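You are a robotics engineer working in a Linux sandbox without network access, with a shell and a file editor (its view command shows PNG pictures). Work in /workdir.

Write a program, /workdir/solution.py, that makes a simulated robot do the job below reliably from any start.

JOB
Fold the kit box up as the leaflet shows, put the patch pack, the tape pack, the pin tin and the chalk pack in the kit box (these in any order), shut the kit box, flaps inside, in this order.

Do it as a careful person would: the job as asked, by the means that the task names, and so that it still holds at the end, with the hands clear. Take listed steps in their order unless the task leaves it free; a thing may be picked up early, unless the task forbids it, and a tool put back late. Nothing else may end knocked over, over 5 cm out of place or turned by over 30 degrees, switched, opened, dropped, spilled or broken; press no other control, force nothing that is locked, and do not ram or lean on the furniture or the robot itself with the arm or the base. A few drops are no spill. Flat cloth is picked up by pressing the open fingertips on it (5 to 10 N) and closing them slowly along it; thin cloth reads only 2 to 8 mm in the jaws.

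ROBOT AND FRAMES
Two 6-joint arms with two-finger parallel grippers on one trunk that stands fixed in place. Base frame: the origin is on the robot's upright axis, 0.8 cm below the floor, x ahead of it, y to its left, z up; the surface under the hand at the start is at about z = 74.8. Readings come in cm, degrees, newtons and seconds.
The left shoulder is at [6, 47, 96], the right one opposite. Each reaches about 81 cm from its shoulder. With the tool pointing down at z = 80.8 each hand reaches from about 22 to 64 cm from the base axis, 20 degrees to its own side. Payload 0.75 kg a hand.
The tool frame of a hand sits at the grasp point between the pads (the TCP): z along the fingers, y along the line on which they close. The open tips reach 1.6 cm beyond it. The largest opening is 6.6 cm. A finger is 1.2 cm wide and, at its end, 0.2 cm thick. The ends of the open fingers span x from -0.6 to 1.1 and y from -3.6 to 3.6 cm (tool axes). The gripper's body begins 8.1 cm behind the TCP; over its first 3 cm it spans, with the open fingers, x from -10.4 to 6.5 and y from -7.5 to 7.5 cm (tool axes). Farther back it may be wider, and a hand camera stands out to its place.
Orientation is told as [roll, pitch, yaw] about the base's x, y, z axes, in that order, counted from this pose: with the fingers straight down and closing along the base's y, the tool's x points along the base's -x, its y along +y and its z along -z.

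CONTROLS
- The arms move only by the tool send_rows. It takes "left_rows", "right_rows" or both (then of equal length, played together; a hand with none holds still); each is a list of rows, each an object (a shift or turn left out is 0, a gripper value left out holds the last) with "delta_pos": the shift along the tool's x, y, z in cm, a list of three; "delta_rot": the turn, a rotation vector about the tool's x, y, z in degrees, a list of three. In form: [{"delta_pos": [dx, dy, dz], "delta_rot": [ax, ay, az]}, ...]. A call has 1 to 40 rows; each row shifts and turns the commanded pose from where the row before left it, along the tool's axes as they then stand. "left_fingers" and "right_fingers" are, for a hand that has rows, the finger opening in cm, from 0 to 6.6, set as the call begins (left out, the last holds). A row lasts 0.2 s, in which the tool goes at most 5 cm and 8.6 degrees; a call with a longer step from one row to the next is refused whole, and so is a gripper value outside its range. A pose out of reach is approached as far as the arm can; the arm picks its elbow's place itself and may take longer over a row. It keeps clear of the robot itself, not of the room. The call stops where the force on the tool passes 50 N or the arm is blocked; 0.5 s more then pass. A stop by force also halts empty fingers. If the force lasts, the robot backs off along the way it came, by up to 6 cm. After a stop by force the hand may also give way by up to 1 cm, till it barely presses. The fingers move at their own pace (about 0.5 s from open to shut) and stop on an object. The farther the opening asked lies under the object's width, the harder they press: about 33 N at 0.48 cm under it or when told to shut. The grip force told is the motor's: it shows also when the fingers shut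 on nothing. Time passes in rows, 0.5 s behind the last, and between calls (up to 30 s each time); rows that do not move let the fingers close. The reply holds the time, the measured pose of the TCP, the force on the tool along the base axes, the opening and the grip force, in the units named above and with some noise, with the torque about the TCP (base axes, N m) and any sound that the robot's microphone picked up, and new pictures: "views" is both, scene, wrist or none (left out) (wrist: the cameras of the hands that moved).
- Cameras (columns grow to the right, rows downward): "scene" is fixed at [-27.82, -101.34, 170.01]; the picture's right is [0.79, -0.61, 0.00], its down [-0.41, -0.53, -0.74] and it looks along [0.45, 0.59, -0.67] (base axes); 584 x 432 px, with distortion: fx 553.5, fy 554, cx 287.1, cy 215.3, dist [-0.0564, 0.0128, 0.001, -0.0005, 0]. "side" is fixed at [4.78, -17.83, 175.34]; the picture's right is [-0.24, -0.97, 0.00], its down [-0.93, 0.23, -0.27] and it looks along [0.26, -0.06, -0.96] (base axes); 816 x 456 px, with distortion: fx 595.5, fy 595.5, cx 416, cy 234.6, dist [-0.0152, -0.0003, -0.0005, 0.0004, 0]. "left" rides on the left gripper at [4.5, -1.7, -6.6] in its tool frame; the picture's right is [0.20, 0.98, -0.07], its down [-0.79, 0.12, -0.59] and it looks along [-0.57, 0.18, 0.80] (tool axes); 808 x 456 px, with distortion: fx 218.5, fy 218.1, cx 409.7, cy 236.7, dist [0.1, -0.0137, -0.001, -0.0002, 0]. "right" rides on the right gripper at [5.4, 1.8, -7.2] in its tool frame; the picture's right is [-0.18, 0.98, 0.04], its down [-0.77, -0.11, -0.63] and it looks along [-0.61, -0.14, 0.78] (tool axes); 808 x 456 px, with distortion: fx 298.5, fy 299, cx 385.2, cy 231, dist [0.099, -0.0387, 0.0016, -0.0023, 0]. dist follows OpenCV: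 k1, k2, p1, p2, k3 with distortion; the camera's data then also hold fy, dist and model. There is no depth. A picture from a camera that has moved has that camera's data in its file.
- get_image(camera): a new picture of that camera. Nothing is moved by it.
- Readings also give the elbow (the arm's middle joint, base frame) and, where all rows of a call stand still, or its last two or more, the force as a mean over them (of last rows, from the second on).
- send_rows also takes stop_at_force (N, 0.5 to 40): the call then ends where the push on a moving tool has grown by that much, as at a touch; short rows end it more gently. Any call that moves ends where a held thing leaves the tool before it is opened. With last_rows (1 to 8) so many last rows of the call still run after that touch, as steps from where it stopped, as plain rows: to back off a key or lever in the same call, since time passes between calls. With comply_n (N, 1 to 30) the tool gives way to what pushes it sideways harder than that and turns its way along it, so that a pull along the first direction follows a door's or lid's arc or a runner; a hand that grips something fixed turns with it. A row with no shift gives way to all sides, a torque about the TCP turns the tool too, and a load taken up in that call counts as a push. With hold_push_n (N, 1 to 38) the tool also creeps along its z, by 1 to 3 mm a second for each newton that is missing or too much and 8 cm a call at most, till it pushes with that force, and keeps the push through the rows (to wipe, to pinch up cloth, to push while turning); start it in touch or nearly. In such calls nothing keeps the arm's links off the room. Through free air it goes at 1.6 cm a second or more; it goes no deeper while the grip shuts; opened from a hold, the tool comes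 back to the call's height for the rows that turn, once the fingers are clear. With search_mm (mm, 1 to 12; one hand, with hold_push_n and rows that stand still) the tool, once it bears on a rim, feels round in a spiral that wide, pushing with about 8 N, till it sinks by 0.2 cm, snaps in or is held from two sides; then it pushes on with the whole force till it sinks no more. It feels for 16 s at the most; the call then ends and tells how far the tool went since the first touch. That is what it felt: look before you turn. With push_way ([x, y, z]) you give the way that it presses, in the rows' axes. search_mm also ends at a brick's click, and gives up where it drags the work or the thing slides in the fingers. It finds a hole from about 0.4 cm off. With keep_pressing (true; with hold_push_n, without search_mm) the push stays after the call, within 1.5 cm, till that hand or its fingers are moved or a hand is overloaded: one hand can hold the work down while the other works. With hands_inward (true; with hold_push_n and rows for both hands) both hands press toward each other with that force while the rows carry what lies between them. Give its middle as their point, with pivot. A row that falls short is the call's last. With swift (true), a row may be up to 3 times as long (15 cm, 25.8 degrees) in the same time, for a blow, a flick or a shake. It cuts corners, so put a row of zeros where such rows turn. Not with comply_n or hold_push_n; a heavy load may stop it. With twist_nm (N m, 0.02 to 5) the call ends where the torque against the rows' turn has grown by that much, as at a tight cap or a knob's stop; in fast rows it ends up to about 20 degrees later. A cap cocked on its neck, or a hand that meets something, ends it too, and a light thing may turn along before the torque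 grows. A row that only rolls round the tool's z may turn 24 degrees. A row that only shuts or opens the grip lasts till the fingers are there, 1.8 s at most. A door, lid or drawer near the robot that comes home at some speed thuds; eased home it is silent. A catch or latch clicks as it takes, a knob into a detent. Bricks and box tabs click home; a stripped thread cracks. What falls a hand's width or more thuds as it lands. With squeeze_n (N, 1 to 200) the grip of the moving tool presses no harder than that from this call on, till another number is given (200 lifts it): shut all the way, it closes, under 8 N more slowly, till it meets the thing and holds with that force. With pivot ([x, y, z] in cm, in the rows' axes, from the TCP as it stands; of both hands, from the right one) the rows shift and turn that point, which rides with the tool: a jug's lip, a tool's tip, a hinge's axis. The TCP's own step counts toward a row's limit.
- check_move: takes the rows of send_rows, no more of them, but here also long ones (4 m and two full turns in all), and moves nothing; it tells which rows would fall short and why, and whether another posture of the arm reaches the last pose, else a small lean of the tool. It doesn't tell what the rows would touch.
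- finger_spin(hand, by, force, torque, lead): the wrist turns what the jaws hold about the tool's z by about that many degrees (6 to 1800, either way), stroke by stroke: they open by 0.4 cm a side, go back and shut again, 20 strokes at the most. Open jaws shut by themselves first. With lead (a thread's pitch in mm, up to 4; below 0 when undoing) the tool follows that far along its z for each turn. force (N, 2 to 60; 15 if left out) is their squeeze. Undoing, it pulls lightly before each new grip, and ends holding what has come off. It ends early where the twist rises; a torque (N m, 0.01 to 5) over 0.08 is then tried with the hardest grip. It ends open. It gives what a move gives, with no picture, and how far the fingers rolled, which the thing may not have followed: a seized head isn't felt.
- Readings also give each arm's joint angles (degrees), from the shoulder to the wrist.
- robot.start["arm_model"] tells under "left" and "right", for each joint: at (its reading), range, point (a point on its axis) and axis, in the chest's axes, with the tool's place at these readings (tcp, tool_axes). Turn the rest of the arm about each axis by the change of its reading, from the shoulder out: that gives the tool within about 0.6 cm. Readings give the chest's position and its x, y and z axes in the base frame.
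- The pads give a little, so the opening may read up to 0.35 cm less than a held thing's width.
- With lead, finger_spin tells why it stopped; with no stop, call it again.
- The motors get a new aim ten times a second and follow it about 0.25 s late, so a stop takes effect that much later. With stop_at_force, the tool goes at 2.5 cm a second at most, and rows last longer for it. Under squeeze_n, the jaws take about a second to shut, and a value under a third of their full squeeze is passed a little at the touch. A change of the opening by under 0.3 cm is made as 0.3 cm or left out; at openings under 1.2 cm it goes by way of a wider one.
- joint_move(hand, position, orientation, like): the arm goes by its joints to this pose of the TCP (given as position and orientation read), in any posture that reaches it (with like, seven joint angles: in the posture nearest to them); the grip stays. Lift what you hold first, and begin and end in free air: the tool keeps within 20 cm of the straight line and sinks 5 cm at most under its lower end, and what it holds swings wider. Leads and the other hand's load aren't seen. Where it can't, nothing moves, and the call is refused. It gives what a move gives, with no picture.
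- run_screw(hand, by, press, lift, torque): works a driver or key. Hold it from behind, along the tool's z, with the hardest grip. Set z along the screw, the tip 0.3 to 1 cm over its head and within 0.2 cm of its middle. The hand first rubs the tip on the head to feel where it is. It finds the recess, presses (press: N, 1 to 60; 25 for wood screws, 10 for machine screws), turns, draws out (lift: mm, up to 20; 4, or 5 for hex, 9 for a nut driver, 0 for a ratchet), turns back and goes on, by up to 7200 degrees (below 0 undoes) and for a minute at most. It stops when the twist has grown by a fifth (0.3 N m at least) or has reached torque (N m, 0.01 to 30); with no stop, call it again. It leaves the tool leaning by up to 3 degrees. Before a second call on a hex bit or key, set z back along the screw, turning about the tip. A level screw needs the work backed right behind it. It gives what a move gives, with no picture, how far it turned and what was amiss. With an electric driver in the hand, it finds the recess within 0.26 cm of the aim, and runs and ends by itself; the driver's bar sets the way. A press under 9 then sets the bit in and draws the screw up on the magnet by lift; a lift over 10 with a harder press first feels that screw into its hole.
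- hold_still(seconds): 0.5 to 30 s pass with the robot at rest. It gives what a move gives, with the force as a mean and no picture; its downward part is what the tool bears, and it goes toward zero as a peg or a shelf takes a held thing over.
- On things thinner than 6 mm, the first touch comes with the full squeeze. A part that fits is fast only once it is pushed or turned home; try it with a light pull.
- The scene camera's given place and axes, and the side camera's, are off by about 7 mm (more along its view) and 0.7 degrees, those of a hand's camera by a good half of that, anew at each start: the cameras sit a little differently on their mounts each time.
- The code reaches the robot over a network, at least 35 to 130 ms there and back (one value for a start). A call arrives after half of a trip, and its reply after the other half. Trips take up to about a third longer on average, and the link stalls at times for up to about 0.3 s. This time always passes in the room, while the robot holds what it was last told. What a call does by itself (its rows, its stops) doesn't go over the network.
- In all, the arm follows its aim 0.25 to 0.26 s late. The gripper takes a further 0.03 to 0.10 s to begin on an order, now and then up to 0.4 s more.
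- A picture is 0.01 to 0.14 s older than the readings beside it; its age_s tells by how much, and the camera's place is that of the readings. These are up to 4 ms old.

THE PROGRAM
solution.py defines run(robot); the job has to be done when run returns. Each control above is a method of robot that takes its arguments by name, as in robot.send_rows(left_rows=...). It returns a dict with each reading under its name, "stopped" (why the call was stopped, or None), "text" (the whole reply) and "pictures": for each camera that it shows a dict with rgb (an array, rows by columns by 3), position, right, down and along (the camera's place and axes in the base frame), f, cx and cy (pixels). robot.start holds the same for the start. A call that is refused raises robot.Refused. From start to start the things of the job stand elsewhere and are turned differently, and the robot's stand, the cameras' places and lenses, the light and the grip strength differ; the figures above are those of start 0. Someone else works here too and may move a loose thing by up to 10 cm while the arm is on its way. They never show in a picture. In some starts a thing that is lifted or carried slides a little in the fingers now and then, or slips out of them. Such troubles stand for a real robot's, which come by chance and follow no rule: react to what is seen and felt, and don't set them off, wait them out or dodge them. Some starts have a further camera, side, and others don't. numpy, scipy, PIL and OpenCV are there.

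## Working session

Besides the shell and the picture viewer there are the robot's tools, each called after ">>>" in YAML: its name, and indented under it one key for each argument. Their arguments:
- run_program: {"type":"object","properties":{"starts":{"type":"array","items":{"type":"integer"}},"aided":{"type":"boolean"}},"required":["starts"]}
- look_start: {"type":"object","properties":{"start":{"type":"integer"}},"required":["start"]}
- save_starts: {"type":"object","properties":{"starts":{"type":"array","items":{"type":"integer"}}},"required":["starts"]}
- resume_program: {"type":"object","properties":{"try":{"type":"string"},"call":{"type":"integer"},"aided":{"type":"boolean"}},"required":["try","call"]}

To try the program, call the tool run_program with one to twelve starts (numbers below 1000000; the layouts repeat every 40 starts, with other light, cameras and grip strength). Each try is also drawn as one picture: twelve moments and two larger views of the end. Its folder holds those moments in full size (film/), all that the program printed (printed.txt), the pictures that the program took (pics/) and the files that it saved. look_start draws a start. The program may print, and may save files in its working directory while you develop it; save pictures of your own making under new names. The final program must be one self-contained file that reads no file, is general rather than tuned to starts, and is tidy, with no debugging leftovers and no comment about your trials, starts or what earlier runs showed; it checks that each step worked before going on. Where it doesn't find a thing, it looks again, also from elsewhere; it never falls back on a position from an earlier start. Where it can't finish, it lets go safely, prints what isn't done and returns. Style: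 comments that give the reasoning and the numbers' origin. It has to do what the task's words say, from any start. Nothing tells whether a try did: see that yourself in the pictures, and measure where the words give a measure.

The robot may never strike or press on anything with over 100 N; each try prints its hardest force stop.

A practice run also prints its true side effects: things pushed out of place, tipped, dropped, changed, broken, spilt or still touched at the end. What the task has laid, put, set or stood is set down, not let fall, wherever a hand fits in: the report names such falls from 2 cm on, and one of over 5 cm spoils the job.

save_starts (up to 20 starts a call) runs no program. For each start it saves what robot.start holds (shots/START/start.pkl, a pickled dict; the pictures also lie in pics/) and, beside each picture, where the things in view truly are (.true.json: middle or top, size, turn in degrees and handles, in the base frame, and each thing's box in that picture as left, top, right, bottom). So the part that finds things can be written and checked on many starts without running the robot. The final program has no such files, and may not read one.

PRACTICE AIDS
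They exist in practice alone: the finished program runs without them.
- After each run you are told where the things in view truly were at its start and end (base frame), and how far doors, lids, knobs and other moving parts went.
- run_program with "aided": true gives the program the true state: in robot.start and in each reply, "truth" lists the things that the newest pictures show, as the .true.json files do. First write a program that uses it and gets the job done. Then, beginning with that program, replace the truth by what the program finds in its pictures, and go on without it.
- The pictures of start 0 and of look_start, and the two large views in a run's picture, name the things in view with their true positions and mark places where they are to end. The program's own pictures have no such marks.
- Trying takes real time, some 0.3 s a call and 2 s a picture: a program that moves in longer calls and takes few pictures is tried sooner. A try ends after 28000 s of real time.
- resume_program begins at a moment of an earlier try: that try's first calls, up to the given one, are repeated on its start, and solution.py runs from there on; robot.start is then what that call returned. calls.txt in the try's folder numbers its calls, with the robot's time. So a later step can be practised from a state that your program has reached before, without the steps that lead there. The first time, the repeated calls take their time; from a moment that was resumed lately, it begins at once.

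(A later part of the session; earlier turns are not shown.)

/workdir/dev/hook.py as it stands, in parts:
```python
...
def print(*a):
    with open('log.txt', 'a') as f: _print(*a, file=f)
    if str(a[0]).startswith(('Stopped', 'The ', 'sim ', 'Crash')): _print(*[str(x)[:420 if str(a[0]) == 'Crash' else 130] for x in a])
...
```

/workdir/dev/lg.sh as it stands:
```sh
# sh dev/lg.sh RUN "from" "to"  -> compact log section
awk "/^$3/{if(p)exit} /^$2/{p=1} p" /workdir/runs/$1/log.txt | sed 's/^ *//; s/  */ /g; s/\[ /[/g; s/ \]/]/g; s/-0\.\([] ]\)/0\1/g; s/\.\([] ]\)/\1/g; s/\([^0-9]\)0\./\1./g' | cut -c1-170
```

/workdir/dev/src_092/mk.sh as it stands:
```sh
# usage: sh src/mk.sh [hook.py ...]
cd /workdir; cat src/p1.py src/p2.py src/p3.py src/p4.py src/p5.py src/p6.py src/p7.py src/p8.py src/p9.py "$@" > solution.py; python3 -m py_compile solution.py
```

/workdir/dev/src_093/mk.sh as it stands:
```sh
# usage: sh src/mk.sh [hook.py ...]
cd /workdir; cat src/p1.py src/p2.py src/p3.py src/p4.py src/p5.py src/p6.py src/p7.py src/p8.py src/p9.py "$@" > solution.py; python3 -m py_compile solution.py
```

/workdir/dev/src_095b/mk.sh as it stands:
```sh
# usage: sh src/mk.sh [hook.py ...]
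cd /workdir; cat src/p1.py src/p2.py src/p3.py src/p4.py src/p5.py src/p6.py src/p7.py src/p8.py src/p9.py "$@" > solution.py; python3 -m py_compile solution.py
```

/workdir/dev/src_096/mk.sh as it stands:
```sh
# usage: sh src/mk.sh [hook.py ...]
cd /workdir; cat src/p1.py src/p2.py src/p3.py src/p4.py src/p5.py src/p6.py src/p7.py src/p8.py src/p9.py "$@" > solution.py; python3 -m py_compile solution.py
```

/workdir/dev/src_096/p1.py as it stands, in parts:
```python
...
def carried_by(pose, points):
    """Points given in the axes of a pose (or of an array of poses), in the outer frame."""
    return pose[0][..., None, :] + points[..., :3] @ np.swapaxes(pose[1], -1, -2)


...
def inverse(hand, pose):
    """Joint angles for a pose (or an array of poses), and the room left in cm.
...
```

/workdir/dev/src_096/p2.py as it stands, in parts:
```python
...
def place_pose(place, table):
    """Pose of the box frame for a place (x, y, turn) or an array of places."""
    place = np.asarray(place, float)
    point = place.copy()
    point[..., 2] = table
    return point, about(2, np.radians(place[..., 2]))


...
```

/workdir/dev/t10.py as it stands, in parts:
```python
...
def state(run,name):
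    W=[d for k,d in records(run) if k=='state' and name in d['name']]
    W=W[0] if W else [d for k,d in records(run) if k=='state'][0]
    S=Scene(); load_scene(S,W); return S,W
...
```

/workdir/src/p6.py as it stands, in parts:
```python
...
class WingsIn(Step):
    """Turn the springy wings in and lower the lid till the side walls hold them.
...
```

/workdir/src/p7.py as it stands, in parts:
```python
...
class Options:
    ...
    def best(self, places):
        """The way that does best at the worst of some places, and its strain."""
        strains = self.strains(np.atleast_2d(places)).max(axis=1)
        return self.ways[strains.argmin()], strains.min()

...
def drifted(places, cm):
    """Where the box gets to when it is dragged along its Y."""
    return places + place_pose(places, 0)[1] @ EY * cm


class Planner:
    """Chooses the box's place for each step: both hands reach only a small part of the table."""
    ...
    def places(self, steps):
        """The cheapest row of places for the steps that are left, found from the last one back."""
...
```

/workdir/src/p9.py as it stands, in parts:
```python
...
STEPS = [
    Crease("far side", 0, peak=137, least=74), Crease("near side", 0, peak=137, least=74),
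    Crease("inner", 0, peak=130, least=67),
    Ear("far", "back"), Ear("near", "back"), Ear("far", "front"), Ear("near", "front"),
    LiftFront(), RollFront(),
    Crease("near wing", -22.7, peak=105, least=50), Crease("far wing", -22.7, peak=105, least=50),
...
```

```bash
cd /workdir; ls runs | tail -15; nproc; free -g; cat dev/warm.py; cat dev/hook.py
```

```text
095_start204
095_start212
095_start213
095_start215
095_start218
096_start201
096_start204
096_start215
096_start219
096_start220
096_start221
096_start223
096_start224
096_start227
096_start228
2
               total        used        free      shared  buff/cache   available
Mem:               3           0           3           0           0           3
Swap:              0           0           0
# usage: python3 dev/warm.py RUN[,RUN..] "step substring" ['VERBOSE=("x",)' ...]  -> writes /tmp/o.py, builds, prints call numbers
import sys, pickle, zlib, base64, os
def records(run):
    p=f'/workdir/runs/{run}/log.pkl'
    with open(p if os.path.exists(p) else p.replace('log.pkl','state.pkl'),'rb') as f:
        while True:
            try: yield pickle.load(f)
            except EOFError: return
if __name__=='__main__':
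    all_=[]
    for run in sys.argv[1].split(','):
        run,_,name=run.partition(':'); name=name or sys.argv[2]
        W=[d for k,d in records(run) if k=='state' and name in d['name']][0]; all_.append(W)
        calls=[l.split() for l in open(f'/workdir/runs/{run}/calls.txt') if l[0].isdigit()]
        n=[int(c[0]) for c in calls if c[3]!='get_image' and float(c[1])<=W['t']+0.15][-1]
        print(run,'call',n,'t',W['t'],W['name'])
    open('/tmp/o.py','w').write('\n'.join(sys.argv[3:])+'\nWARM=%r\n'%base64.b64encode(zlib.compress(pickle.dumps(all_),9)))
    os.system('sh /workdir/src/mk.sh /tmp/o.py dev/hook.py')


# ======== dev hook
import pickle, time, zlib, base64, os, traceback
np.set_printoptions(precision=1, suppress=True, linewidth=200)
USE_TRUTH = globals().get('USE_TRUTH', False)
VERBOSE = globals().get('VERBOSE', ())
WARM = globals().get('WARM')
FINE = globals().get('FINE', ())
STOP_AFTER = globals().get('STOP_AFTER')
_print = print
def print(*a):
    with open('log.txt', 'a') as f: _print(*a, file=f)
    if str(a[0]).startswith(('Stopped', 'The ', 'sim ', 'Crash')): _print(*[str(x)[:420 if str(a[0]) == 'Crash' else 130] for x in a])
TN = {'front': 'front wall', 'rim': 'wall top', 'inner': 'inner wall', 'back': 'back wall', 'lid': 'lid', 'tuck': 'lid flap'}
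for a, b in (('far', 'left'), ('near', 'right')):
    TN.update({a + ' side': b + ' side', a + ' front ear': b + ' front ear', a + ' back ear': b + ' back ear', a + ' wing': b + ' lid wing'})
def short(n): return ''.join(w[0] for w in n.split()) if ' ' in n else n[:2]
TRUTH, LOG, LAST = {}, {}, {}
def true_angles(): return {n: TRUTH['kit box ' + t]['now'] for n, t in TN.items() if 'kit box ' + t in TRUTH}
def dump(kind, data):
    for name in ['log.pkl'] + ['state.pkl'] * (kind == 'state'):
        with open(name, 'ab') as f: pickle.dump((kind, data), f)
def packed_views(views):
    return [dict({k: v for k, v in w.__dict__.items() if k in ('q', 'focal', 'centre')}, arm=w.arm.hand, rgb=cv2.imencode('.png', w.rgb)[1], clear=cv2.imencode('.png', w.clear)[1]) for w in views]
def arms_state(job): return {h: (a.offset, a.mount, list(a.mat_colours)) for h, a in job.drive.arms.items()}
_take = Drive.take
def take(self, reply):
    _take(self, reply); TRUTH.update({t['name']: dict(t, t=reply['t']) for t in reply.get('truth') or []})
    for l in reply['text'].split('\n'):
        if l.startswith('heard'): print('   [%d] %s' % (reply['t'], l))
        if 'out of reach' in l: print('   [%d] %s' % (reply['t'], l[:600]), *[(h[0], np.degrees(self.joints(h)).round(), 'aim', np.degrees(self.arms[h].q).round()) for h in HANDS])
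Drive.take = take
def peek(job):
    if 'truth' in job.drive.robot.start or TRUTH:
        for cam in [c for c in ('side', 'scene') if c in LOG.get('cams', ('scene',))][:2 if job.left_to_do and any(v in job.left_to_do[0].name for v in FINE) else 1]:
            r = job.drive.robot.get_image(camera=cam)
            TRUTH.update({t['name']: dict(t, t=job.drive.reply['t']) for t in r.get('truth') or []})
def changed():
    A = true_angles(); s = ' '.join('%s=%d' % (short(n), v) for n, v in A.items() if abs(v - LAST.get(n, 0)) > 2.5)
    LAST.update({n: v for n, v in A.items() if abs(v - LAST.get(n, 0)) > 2.5})
    job = LOG['job']; b = max((TRUTH[n] for n in ('kit box', 'kit box inside') if n in TRUTH), key=lambda b: b['t'], default=None)
    if b and job.left_to_do and any(v in job.left_to_do[0].name for v in VERBOSE):
        c = np.array(b.get('centre') or b.get('top') or (0, 0, 0)); s += ' B%s y%d t%d' % (job.box.to_box(c), (b['yaw'] - job.box.place[2]) % 360 - 180, b.get('tilt', 0))
        if TRUTH['pin tin']['t'] == b['t']: s += ' tin%.1f' % ((TRUTH['pin tin']['centre'] - c) @ turn(UP, b['yaw'] - 180))[1]
    return s
_move, _wait = Drive.move_both, Drive.wait
def report(d, tag, hands):
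    job = LOG['job']
    if job.left_to_do and job.pilot.at_work:
        if any(v in job.left_to_do[0].name for v in VERBOSE): peek(job)
        B = job.box.pose()[1]
        print('     ', tag, *['%s %s e%s F%s w%.2f/%d t%.1f' % (h[0], job.box.to_box(d.at(h)[0]), (d.at(h)[0] - d.aim(h)[0]) @ B, np.round(np.array(d.reply[h + '_wrist_force']) @ B).astype(int), d.opening(h), d.reply[h + '_gripper_force'], np.degrees(np.arcsin(d.at(h)[1][2, 1]))) for h in hands], changed())
def move_both(self, paths, *a, **k):
    n = len(next(iter(paths.values()))); fine = LOG['job'].left_to_do and any(v in LOG['job'].left_to_do[0].name for v in FINE) and n < 9
    for part in [{h: p[i:i + 1] for h, p in paths.items()} for i in range(n)] if fine and n else [paths]:
        _move(self, part, *a, **k); LOG['hands'] = list(paths); report(self, 'm', paths)
def wait(self, s): _wait(self, s); report(self, 'w', LOG['hands'])
Drive.move_both, Drive.wait = move_both, wait
_track = track
def track(views, box, scans, reach):
    job = LOG['job']; before = (box.place.copy(), dict(box.angles), box.table); creases = [n for s in scans for n in s]
    if reach < 3:
        peek(job)
        dump('look', dict(views=packed_views(views), arms=arms_state(job), before=before, creases=creases, truth=dict(TRUTH), t=job.drive.reply['t'], step=job.left_to_do[0].name if job.left_to_do else 'end', things={n: tuple(t) for n, t in job.scene.things.items()}))
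    A = true_angles(); share = _track(views, box, scans, reach)
    fresh = lambda n: '' if TRUTH['kit box ' + TN[n]]['t'] > job.drive.reply['t'] - 12 else '?'
    print('   [%d] look%s %.2f %s d%s' % (job.drive.reply['t'], '' if reach < 3 else reach, share, box.place, box.place - before[0]), *['%s=%d%s' % (short(n), box.angles[n], '(%d%s)' % (A[n], fresh(n)) if n in A else '') for n in creases], '|', *[c for c in changed().split() if c.split('=')[0] not in map(short, creases)])
    return share
_find = Scene.find
def find(self, views, *a, **k):
    job = LOG['job']; before = {n: tuple(t) for n, t in self.things.items()}; r = _find(self, views, *a, **k)
    print('   find', a, k, r, *[(n[:2], t.middle[:2], round(t.heading), round(float(t.length), 1), round(float(t.width), 1), 'd', (t.middle - before[n][0])[:2] if n in before else None) for n, t in self.things.items() if a and n == a[0]])
    if 1: dump('find', dict(args=(a, k), views=packed_views(views), arms=arms_state(job), before=(self.box.place.copy(), dict(self.box.angles), self.box.table), things=before, truth=dict(TRUTH), t=job.drive.reply['t']))
    return r
Scene.find = find
_cal = calibrate
def calibrate(*a):
    r = _cal(*a); print('   calibrate %.2f' % r); return r
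_was = seems_moved
def seems_moved(view, box):
    job = LOG['job']; dump('near', dict(views=packed_views([view]), arms=arms_state(job), before=(box.place.copy(), dict(box.angles), box.table), truth=dict(TRUTH), t=job.drive.reply['t'], step=job.left_to_do[0].name))
    return _was(view, box)
def save_state(job):
    S = job.scene; room = dict(S.room.__dict__); room['distance'] = np.packbits(room['distance'] <= 0), room['distance'].shape
    dump('state', dict(t=job.drive.reply['t'], left=[x.name for x in job.left_to_do], name=job.left_to_do[0].name, arms={h: a.__dict__ for h, a in job.drive.arms.items()}, box=S.box.__dict__, things={n: tuple(t) for n, t in S.things.items()}, packed={n: tuple(t) for n, t in S.packed.items()}, room=room, cams=LOG['cams'], reply={k: v for k, v in job.drive.reply.items() if k not in ('pictures', 'truth')}))
def load_scene(S, W):
    S.box.__dict__.update(W['box']); S.things = {n: Thing(*t) for n, t in W['things'].items()}
    S.packed = {n: Thing(*t) for n, t in W['packed'].items()}; S.room = Room.__new__(Room); S.room.__dict__.update(W['room']); bits, shape = S.room.distance; solid = np.unpackbits(bits)[:np.prod(shape)].reshape(shape) > 0
    S.room.distance = np.float32(ndimage.distance_transform_edt(~solid) - ndimage.distance_transform_edt(solid))
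_carry = Job.carry_out
def carry_out(self, step):
    save_state(self); _carry(self, step)
    if STOP_AFTER and STOP_AFTER in step.name: self.left_to_do.pop(0); save_state(self); raise GeneratorExit('dev stop')
Job.carry_out = carry_out
_init = Job.__init__
def init(self, robot):
    LOG['job'] = self; LOG['cams'] = list(robot.start.get('pictures') or ())
    if not WARM or robot.start['t'] < 1: return _init(self, robot)
    W = min(pickle.loads(zlib.decompress(base64.b64decode(WARM))), key=lambda w: sum(norm(np.subtract(w['reply'][h + '_position'], robot.start[h + '_position'])) for h in HANDS)); LOG['cams'] = W['cams']
    Arm.__init__ = lambda s, hand, reply: s.__dict__.update({'shut': False, **W['arms'][hand]})
    _init(self, robot); self.drive.reply = W['reply']; load_scene(self.scene, W); self.left_to_do = STEPS[[s.name for s in STEPS].index(W['name']):] if type(W['left']) is int else [s for n in W['left'] for s in STEPS if s.name == n]
    def survey(): self.planner = Planner(self.scene, self.left_to_do)
    self.survey = survey; self.plan = lambda: 0
Job.__init__ = init
_job_run = Job.run
def job_run(self):
    try: _job_run(self)
    except Setback: raise
    except Exception: print(traceback.format_exc()); print('Crash', traceback.format_exc()[-400:]); raise
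Job.run = job_run
_run = run
def run(robot):
    t0 = time.time()
    try: _run(robot)
    except GeneratorExit as e: print(e)
    except Exception: print(traceback.format_exc()); print('Crash', traceback.format_exc()[-400:])
    import resource; print('sim %d real %d MB %d' % (LOG['job'].drive.reply['t'], time.time() - t0, resource.getrusage(0).ru_maxrss / 1024))
```

```bash
cd /workdir; cat > dev/t35.py <<'EOF'
__name__='x'; exec(open('/workdir/dev/t10.py').read())
V={'a':((85,104,0,65),(90,144,2,25)),'b':((85,104,0,56),(90,144,2,25)),'c':((85,104,0,50),(90,143,2,26)),'d':((85,104,0,56),(90,142,2,28)),'e':((85,104,0,45),(90,142,2,28))}
for run in sys.argv[1:]:
  S=state(run,'bringing'); S=S[0] if type(S) is tuple else S
  for k,(ov,dn) in V.items():
    WingsIn.OVER=ov; WingsIn.DOWN=np.array([ov,dn])
    P=Planner(S,STEPS[-2:]); pl=P.places(STEPS[-2:])[0]; o=P.options[STEPS[-2]]; (r,l),s=o.best(pl); B=place_pose(pl,S.box.table)
    m=lambda p:np.array([inverse(p.hand,(carried_by(B,x[0])[0],B[1]@x[1]))[1] for x in p.poses])
    print(run,k,pl,round(s,1),l.choice,m(l),m(r),np.round(o.own[1],1),'shut',round(P.options[STEPS[-1]].best(drifted(pl,2))[1],1),flush=True)
EOF
time python3 dev/t35.py 096_start227 096_start201; sed -n 1,140p src/p1.py
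```

```text
096_start227 a [ 38.  -4. -45.] 6.0 65 [4.77 1.63 1.94 0.98] [ 3.2   5.01 10.85  6.66] [0. 0.] shut 0.0
096_start227 b [ 38.   -8.  -37.5] 3.7 65 [5.12 1.29 2.66 1.39] [3.53 3.84 9.94 6.32] [0. 0.] shut 0.0
096_start227 c [ 38.   -6.  -37.5] 2.0 65 [5.22 3.72 4.1  1.98] [2.62 2.97 9.62 5.76] [0. 0.] shut 0.0
096_start227 d [ 38.   -8.  -37.5] 3.7 65 [5.12 1.29 2.66 1.28] [3.53 3.84 9.94 6.45] [0. 0.] shut 0.0
096_start227 e [ 38.   -6.  -37.5] 2.3 65 [5.22 6.12 4.57 1.85] [2.62 2.97 9.62 5.8 ] [0. 0.] shut 0.0
096_start201 a [ 36.  -8. -45.] 31.6 65 [ 4.84  0.2   0.47 -0.16] [ 4.07  6.01 11.2   7.2 ] [0. 0.] shut 0.1
096_start201 b [ 38.   -8.  -37.5] 16.4 65 [5.1  0.68 2.12 0.67] [3.06 4.07 9.56 5.89] [0. 0.] shut 0.0
096_start201 c [ 38. -12. -30.] 10.8 80 [4.04 1.06 2.02 0.91] [3.38 2.97 8.56 5.59] [0. 0.] shut 0.0
096_start201 d [ 38.   -8.  -37.5] 15.3 65 [5.1  0.68 2.12 0.56] [3.06 4.07 9.56 6.03] [0. 0.] shut 0.0
096_start201 e [ 38. -10. -30.] 9.8 80 [3.34 3.81 3.4  1.38] [2.68 2.17 8.28 5.18] [0. 0.] shut 0.0
"""Fold the kit box, pack the four things and shut the lid with its flaps inside.

Lengths are in cm, angles in degrees (joint vectors in radians), forces in N.
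A pose is (point, axes); a hand's point lies midway between its fingertips.

The box frame has its origin on the table under the middle of the floor panel,
Y towards the front wall and X towards the side wall that is farther from the robot.

Three properties of the card shape every step:
  * A crease keeps about 0.6 of the largest angle it was held at, so a panel that
    has to stand upright is bent to about 150 degrees first.
  * Card edges stick on the fingers (friction about 1.3), so a finger follows the
    arc of the panel that it moves and is never meant to slide on it.
  * The blank slides under a fraction of a newton, so a finger always holds it down.
"""
from collections import namedtuple
from functools import cached_property
from itertools import combinations, product

import cv2
import numpy as np
from scipy import ndimage
from scipy.spatial import cKDTree
from scipy.spatial.distance import cdist
from scipy.spatial.transform import Rotation

HANDS = ("left", "right")
EX, EY, UP = np.eye(3)
OPEN = 6.6


class Setback(Exception):
    """A step did not go as it should; it can be tried again after a new look."""


class OutOfReach(Setback):
    """An arm cannot get where it should; the same way would fail again."""


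class Undone(Exception):
    """The card has sprung back, so that the step before has to be done again."""


# ---------------------------------------------------------------- geometry

def cos(degrees):
    return np.cos(np.radians(degrees))


def sin(degrees):
    return np.sin(np.radians(degrees))


def norm(v):
    return np.linalg.norm(v, axis=-1)


def unit(v):
    v = np.asarray(v, float)
    return v / (norm(v)[..., None] + 1e-12)


def other(hand):
    return HANDS[hand == "left"]


def about(index, radians):
    """Rotation matrices about the x, y or z axis (index 0, 1, 2), for any array of angles."""
    i, j = (index + 1) % 3, (index + 2) % 3
    R = np.zeros(np.shape(radians) + (3, 3))
    R[..., index, index] = 1
    R[..., i, i] = R[..., j, j] = np.cos(radians)
    R[..., j, i] = np.sin(radians)
    R[..., i, j] = -R[..., j, i]
    return R


def turn(axis, degrees):
    return cv2.Rodrigues(np.radians(degrees) * np.asarray(axis, float))[0]


def frame(z, y):
    """Tool axes with the fingers along z, closing as nearly as possible along y."""
    z = unit(z)
    y = unit(y - z * np.dot(y, z))
    return np.column_stack([np.cross(y, z), y, z])


def turn_between(a, b):
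    """Rotation vector from pose a to pose b, in a's axes and in degrees."""
    return np.degrees(Rotation.from_matrix(a[1].T @ b[1]).as_rotvec())


def blend(a, b, t):
    return a[0] + (b[0] - a[0]) * t, a[1] @ turn(turn_between(a, b), t)


def steps_between(a, b, shift, degrees):
    return max(1, int(np.ceil(max(norm(b[0] - a[0]) / shift, norm(turn_between(a, b)) / degrees))))


def shifted(pose, by):
    return pose[0] + by, pose[1]


def wrapped(degrees, period=360):
    return (degrees + period / 2) % period - period / 2


# ---------------------------------------------------------------- the arms

# Link geometry, as robot.start["arm_model"] gives it.
SHOULDER = {"left": np.array([6.0, 47.0, 96.0]), "right": np.array([6.0, -47.0, 96.0])}
UPPER_ARM, FOREARM, WRIST_TO_TIP, TCP_TO_TIP = 30.585, 30.0, 21.63, 1.65
UPPER_ARM_CRANK = np.radians(11.23)
FLANGE = np.array([[0, 0, 1.0], [0, 1, 0], [-1, 0, 0]])
POINTING_DOWN = np.diag([-1.0, 1.0, -1.0])
READING_SIGN = {"left": np.array([-1, 1, 1, -1, 1, -1]), "right": np.ones(6)}

# Working range of the joints: a little inside their limits, the hand 20 cm or more from its shoulder,
# and the wrist bent by 12 degrees or more, since its two rolls swing wildly when it is straight.
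JOINT_LOW = np.array([-100, -95, 5, -110, 12, -172])
JOINT_HIGH = np.array([100, 68, 152, 110, 123, 172])

# How far each joint trails its command, identified from commanded against read angles:
# degrees per N m of outer load, degrees per N m of own weight, and the friction band.
JOINT_GIVE = np.array([0.8, 0.15, 0.12, 0.85, 0.32, 3.5])
JOINT_SAG = np.array([0, -0.152, -0.114, -0.75, -0.3, 0])
JOINT_BAND = np.array([0.1, 0.166, 0.38, 0.18, 0.23, 0.2])
JOINT_BAND_PER_LOAD = np.array([0, 0.094, 0, 0, 0, 0])

# Spheres (x, y, z, radius; tool axes, from the fingertips) that cover the gripper's body:
# finger rail, bracket on the -x side, camera on the +x side, motor and wrist.
BODY = np.array([
    (0, 5.5, -11.5, 2.2), (0, -5.5, -11.5, 2.2), (0, 2.2, -12, 2.7), (0, -2.2, -12, 2.7),
    (-8.7, 0, -13.3, 2.9), (-5, 0, -14, 2.3), (5, 1.4, -8.8, 1.5), (5, -1.4, -8.8, 1.5),
    (3, 0, -11.5, 2.0), (0, 0, -16.5, 3.2), (0, 0, -21.6, 3.6)])


def hand_spheres(opening):
real	0m13.142s
user	0m12.412s
sys	0m0.302s
```

```bash
cd /workdir; diff dev/src_096/p6.py src/p6.py
```

```text
41a42
>     sprung = None        # the angles that the card may spring back to if the step fails
393a395
>     sprung = {"back": 45, "lid": 25, "far wing": 68, "near wing": 63}
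398,400c400,403
<     # side walls at 129 degrees. Under 25 degrees of slant, the inner finger jams on the tuck flap.
<     OVER = 85, 104, 0, 15
<     DOWN = np.array([(85, 104, 0, 40), (90, 117, 1, 42), (90, 130, 1.5, 36), (90, 143, 2, 26)])
---
>     # side walls at 129 degrees. The left hand lies as flat as the front wall lets its camera:
>     # at a slant under 40 degrees, the tuck flap's corner would bar the inner finger's way in.
>     OVER = 85, 104, 0, 65
>     DOWN = np.array([OVER, (90, 117, 1, 52), (90, 130, 1.5, 39), (90, 137, 2, 32), (90, 144, 2, 25)])
406c409
<         return shifted(on_wing(-1, -1, back, total, wing, slant, out=3.7, at=9.5), EY * drag)
---
>         return shifted(on_wing(-1, -1, back, total, wing, slant, out=4.05, at=9.4), EY * drag)
417c420
<             stages = (60, *start), (60, *self.OVER), (104, *self.DOWN[1]), (104, *self.DOWN[-1])
---
>             stages = (60, *start), (60, *self.OVER), (104, *self.OVER), (104, *self.DOWN[-1])
433,434c436
<         start = back, total, 0, np.interp(total, (47, self.OVER[1]), (lead.choice, self.OVER[3]))
<         swing = [self.leading(near, *stage) for stage in np.linspace(start, self.OVER, 8)]
---
>         swing = [self.leading(near, *stage) for stage in np.linspace((back, total, 0, lead.choice), self.OVER, 8)]
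436c438,439
<         def together(stages, wing, newtons):
---
>         def together(stage, wing, newtons):
>             """Whether both hands get there; the creases are viscous, and need the pause."""
438,441c441,444
<             for stage in stages:   # the creases are viscous, and need the pause after each stage
<                 drive.move_both({"left": [box.to_world(self.leading(wing, *stage))],
<                                  "right": [box.to_world(self.straddling(press.choice, 8.4, *stage))]},
<                                 step=0.5, degrees=3, still=3)
---
>             drive.move_both({"left": [box.to_world(self.leading(wing, *stage))],
>                              "right": [box.to_world(self.straddling(press.choice, 8.4, *stage))]},
>                             step=0.5, degrees=3, still=3)
>             return drive.held_up("left") + drive.held_up("right") < 2.2
449,452c452,454
<         together(self.DOWN[:1], 72, 2)
<         for squeeze in ((99, 4), (107, 5.5)):   # side walls that lean in let a wing pass only if it is past square
<             together(self.DOWN, *squeeze)
<             inside = drive.held_up("left") + drive.held_up("right") < 2.2
---
>         together(self.OVER, 78, 2)
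>         for squeeze in ((100, 4), (107, 5.5)):   # side walls that lean in let a wing pass only if it is past square
>             inside = all(together(stage, *squeeze) for stage in self.DOWN)
454c456
<             together([self.DOWN[-1 if inside else 0] * (1, 1, 0, 1)], 90, 0)
---
>             together(self.DOWN[-1 if inside else 0] * (1, 1, 0, 1), 90, 0)
458c460
<         together([self.OVER], near, 0)
---
>         together(self.OVER, near, 0)
468c470
<     scans = WingsIn.scans[:1]
---
>     scans, sprung = WingsIn.scans[:1], WingsIn.sprung
```

```bash
cd /workdir; for r in 096_start221 096_start224 096_start227; do echo == $r; sh dev/lg.sh $r shutting zzz | cut -c1-220 | head -40; done
```

```text
== 096_start221
shutting the lid
m r [-.1 -2.4 16.2] e[-.1 0 -.1] F[0 5 -1] w.00/0 t18.7 
m r [.2 -1.2 11.2] e[.2 -.1 .2] F[0 -5 4] w.00/0 t18.8 
m l [-9.1 1 8] e[-.1 .1 -.1] F[5 0 -4] w1.53/0 t.1 
m l [-9.3 7.7 9.1] e[-.2 0 -.3] F[4 -1 -4] w1.53/0 t.1 
m r [0 .1 9.2] e[0 0 .1] F[-1 -4 3] w.00/0 t18.8 li=63
m l [0 8.4 14.4] e[0 .1 -.4] F[-4 0 0] w.00/5 t.1 
m l [.2 7.2 9.1] e[.2 .5 0] F[-3 1 1] w.00/5 t-.0 tu=109
m l [.1 7.4 6.1] e[.1 .3 -.1] F[-5 2 2] w.00/5 t.1 r [0 .7 7.6] e[0 .1 .1] F[-1 -4 5] w.00/0 t18.9 li=74 tu=117
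m l [.1 12.2 11.2] e[.1 .1 0] F[7 -1 -4] w.00/5 t.1 tu=103
m r [-.1 1 5.2] e[-.1 .2 .2] F[0 0 5] w.00/0 t19.2 li=92
m r [-.1 1 5.1] e[-.1 .1 .1] F[0 -1 6] w.00/0 t19.1 
w r [-.1 1 5.1] e[-.1 .1 .1] F[-1 -1 6] w.00/0 t19.1 
m l [.1 12.2 13.2] e[.1 .1 0] F[0 0 -3] w.00/5 t.1 
m r [0 .8 9] e[0 0 0] F[1 1 -3] w.00/0 t18.7 
[2169] look .57 [37 -6.1 -30.4] d[0 .6 .3] ba=88(90) li=94(92) |
The kit box is folded, packed and shut.
sim 2187 real 2244
== 096_start224
shutting the lid
m r [.1 -2.1 16.4] e[.1 .2 .1] F[0 3 -1] w.04/0 t19.2 
m r [.1 -1.1 11.1] e[.1 -.1 .1] F[-1 -7 4] w.00/0 t18.8 
m l [-9 .9 7.8] e[0 .1 -.2] F[4 -1 -4] w1.51/0 t.3 
m l [-9 7.7 9.1] e[.1 0 -.2] F[4 1 -4] w1.51/0 t.2 
m r [.1 .2 9.2] e[.1 .2 .1] F[-1 -4 4] w.05/0 t19.1 li=63
m l [.1 8.4 14.6] e[.1 .1 -.2] F[-6 0 0] w.02/0 t-.2 
m l [0 7 9] e[0 .4 -.1] F[-5 2 2] w.02/0 t.1 
m l [.1 7.3 6.1] e[.1 .2 -.1] F[-6 1 1] w.02/0 t.1 r [0 .8 7.7] e[0 .2 .2] F[-1 -4 4] w.02/0 t19.1 li=74 tu=111
m l [-.1 12.2 10.9] e[-.1 .1 -.3] F[3 0 -3] w.02/0 t.4 tu=103
m r [.1 1.4 6.1] e[.1 .6 1.1] F[-1 -9 17] w.06/0 t20.1 li=84
m r [.1 1.4 6.1] e[.1 .6 1.1] F[-2 -8 18] w.05/0 t20.1 
w r [.1 1.4 6.1] e[.1 .6 1.1] F[-1 -6 15] w.01/0 t20.1 tu=106
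m l [0 12.2 13.1] e[0 0 -.1] F[1 1 -2] w.02/0 t.1 
m r [0 .9 8.9] e[0 0 -.1] F[0 0 -2] w.04/0 t18.6 tu=103
[2436] look .38 [38.5 -4.1 -30.2] d[.1 .5 -.7] ba=90(89) li=84(85) |
[2458] look .36 [38.7 -3.6 -30.3] d[.4 1 -.8] ba=84(89?) li=90(85) |
[2458] look6 .36 [38.7 -3.6 -30.2] d[.4 1 -.8] ba=84(89?) li=90(85) |
[2458] look13 .35 [38.7 -3.6 -30.3] d[.4 1 -.8] ba=84(89?) li=90(85) |
m r [0 .8 6.1] e[0 0 .2] F[-2 -5 4] w.00/0 t18.7 
m r [.1 1.4 6.1] e[.1 .6 1.1] F[-1 -6 16] w.00/0 t20.1 
m r [.1 1.4 6.1] e[.1 .6 1.1] F[-1 -6 16] w.00/0 t20.1 
w r [.1 1.4 6.1] e[.1 .6 1.1] F[0 -3 13] w.00/0 t20.1 tu=105
m r [.1 .8 9.1] e[.1 0 .1] F[0 3 -2] w.00/0 t18.7 tu=103
[2530] look .36 [39.1 -3.3 -30.4] d[.6 .8 -.2] ba=87(89) li=87(86) |
[2548] look .44 [39 -3.4 -30.3] d[.5 .7 -.1] ba=88(89) li=86(86) |
[2548] look6 .44 [39 -3.4 -30.3] d[.5 .7 -.1] ba=88(89) li=86(86) |
[2548] look13 .44 [39 -3.4 -30.3] d[.5 .7 -.1] ba=88(89) li=86(86) |
The kit box is folded, packed and shut.
sim 2585 real 2615
== 096_start227
shutting the lid
m r [.1 -2.5 15.9] e[.1 -.1 -.4] F[0 -1 1] w.00/0 t18.4 
m r [.1 -1.1 11.1] e[.1 0 .1] F[1 -6 2] w.00/0 t18.9 
m l [-9 1.2 8] e[-.1 .1 0] F[6 1 -4] w1.52/0 t.2 
m l [-9.1 8.1 9.2] e[-.1 .1 -.1] F[-2 -1 -2] w1.52/0 t-.1 
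m r [.1 .2 9.3] e[.1 .2 .2] F[0 -5 3] w.00/0 t19.2 ba=90 li=61
m l [.1 8.4 14.8] e[.1 .1 -.1] F[0 0 -3] w.00/17 t.2 
m l [.1 7.2 9] e[.1 .6 -.1] F[1 1 2] w.00/16 t.3 tu=112
m l [0 7.4 6] e[0 .3 -.2] F[-5 -1 1] w.00/15 t-.6 r [.1 .8 7.8] e[.1 .2 .3] F[1 -5 3] w.00/0 t19.1 li=73 tu=117
m l [0 12.2 11.2] e[0 .1 0] F[1 0 -2] w.00/16 t-.2 tu=103
m r [.1 1.3 6.3] e[.1 .5 1.2] F[1 -2 13] w.00/0 t20.2 li=84
m r [.1 1.3 6.3] e[.1 .5 1.2] F[0 -2 12] w.00/0 t20.2 
w r [.1 1.4 6.3] e[.1 .5 1.2] F[-1 -1 11] w.00/0 t20.2 
m l [0 12.2 13.2] e[0 .1 0] F[2 0 -2] w.00/16 t-.1 
m r [.1 .7 8.8] e[.1 -.2 -.2] F[0 1 -3] w.00/0 t18.7 ba=85 li=72 fbe=89 nbe=89
[2750] look .46 [41 -2.1 -38.6] d[.9 1.2 -.1] ba=84(85) li=71(69) |
m r [.1 .1 9] e[.1 0 0] F[0 -5 2] w.00/0 t18.8 
m r [.1 0 9.1] e[.1 0 0] F[0 5 -2] w.00/0 t18.6 
m l [.1 8.2 14.8] e[.1 -.1 0] F[-6 -2 0] w.00/3 t-.0 
m l [0 6.7 9] e[0 0 -.1] F[0 0 1] w.00/3 t-.1 
m l [0 7 6.3] e[0 -.1 0] F[-4 -1 2] w.00/3 t-.1 r [.1 .7 7.7] e[.1 .1 .2] F[1 -5 2] w.00/0 t19.0 li=79
m l [.1 12.3 11.1] e[.1 .2 -.1] F[0 0 -3] w.00/3 t-.3 
m r [.2 1.5 6.4] e[.2 .7 1.4] F[0 0 13] w.00/0 t20.6 ba=90 li=84
m r [.2 1.5 6.4] e[.2 .7 1.4] F[0 -1 14] w.00/0 t20.6 
w r [.1 1.5 6.4] e[.1 .7 1.3] F[0 2 12] w.00/0 t20.6 tu=107
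m l [0 12.3 13.3] e[0 .2 .1] F[3 1 -2] w.00/3 t.0 
m r [.2 .7 8.8] e[.2 -.1 -.2] F[0 1 -3] w.00/0 t18.6 ba=85 li=74 tu=103
[2814] look .45 [40.9 -2.2 -38.6] d[-.1 -.1 0] ba=83(85) li=71(70) |
[2832] look .58 [40.9 -2.2 -38.7] d[0 -.1 -.1] ba=84(85?) li=71(70) |
[2832] look6 .58 [40.9 -2.2 -38.7] d[0 -.1 -.1] ba=84(85?) li=71(70) |
[2832] look13 .58 [40.9 -2.2 -38.7] d[0 -.1 -.1] ba=84(85?) li=71(70) |
m r [-.1 .2 8.9] e[-.1 0 .1] F[-1 -4 1] w.04/0 t19.0 
m r [-.1 -.1 8.9] e[-.1 -.1 -.2] F[-1 6 -2] w.04/0 t18.5 
m l [-.1 8.4 14.7] e[-.1 0 -.2] F[-6 0 1] w.00/3 t-.3 
m l [.1 6.8 9] e[.1 .1 -.1] F[2 0 3] w.00/3 t-.0 
m l [.1 6.9 6.1] e[.1 -.2 -.1] F[-7 -1 4] w.00/4 t.0 r [0 .7 7.7] e[0 .1 .2] F[0 -3 2] w.04/0 t18.9 li=79
m l [0 12.1 11.1] e[0 0 -.1] F[0 0 -3] w.00/3 t-.2 
m r [0 1.5 6.4] e[0 .6 1.3] F[1 -1 13] w.00/0 t20.6 ba=90 li=84
m r [0 1.5 6.4] e[0 .7 1.3] F[0 -1 13] w.00/0 t20.6 
w r [0 1.5 6.3] e[0 .7 1.3] F[-1 0 13] w.00/0 t20.7 tu=108
```

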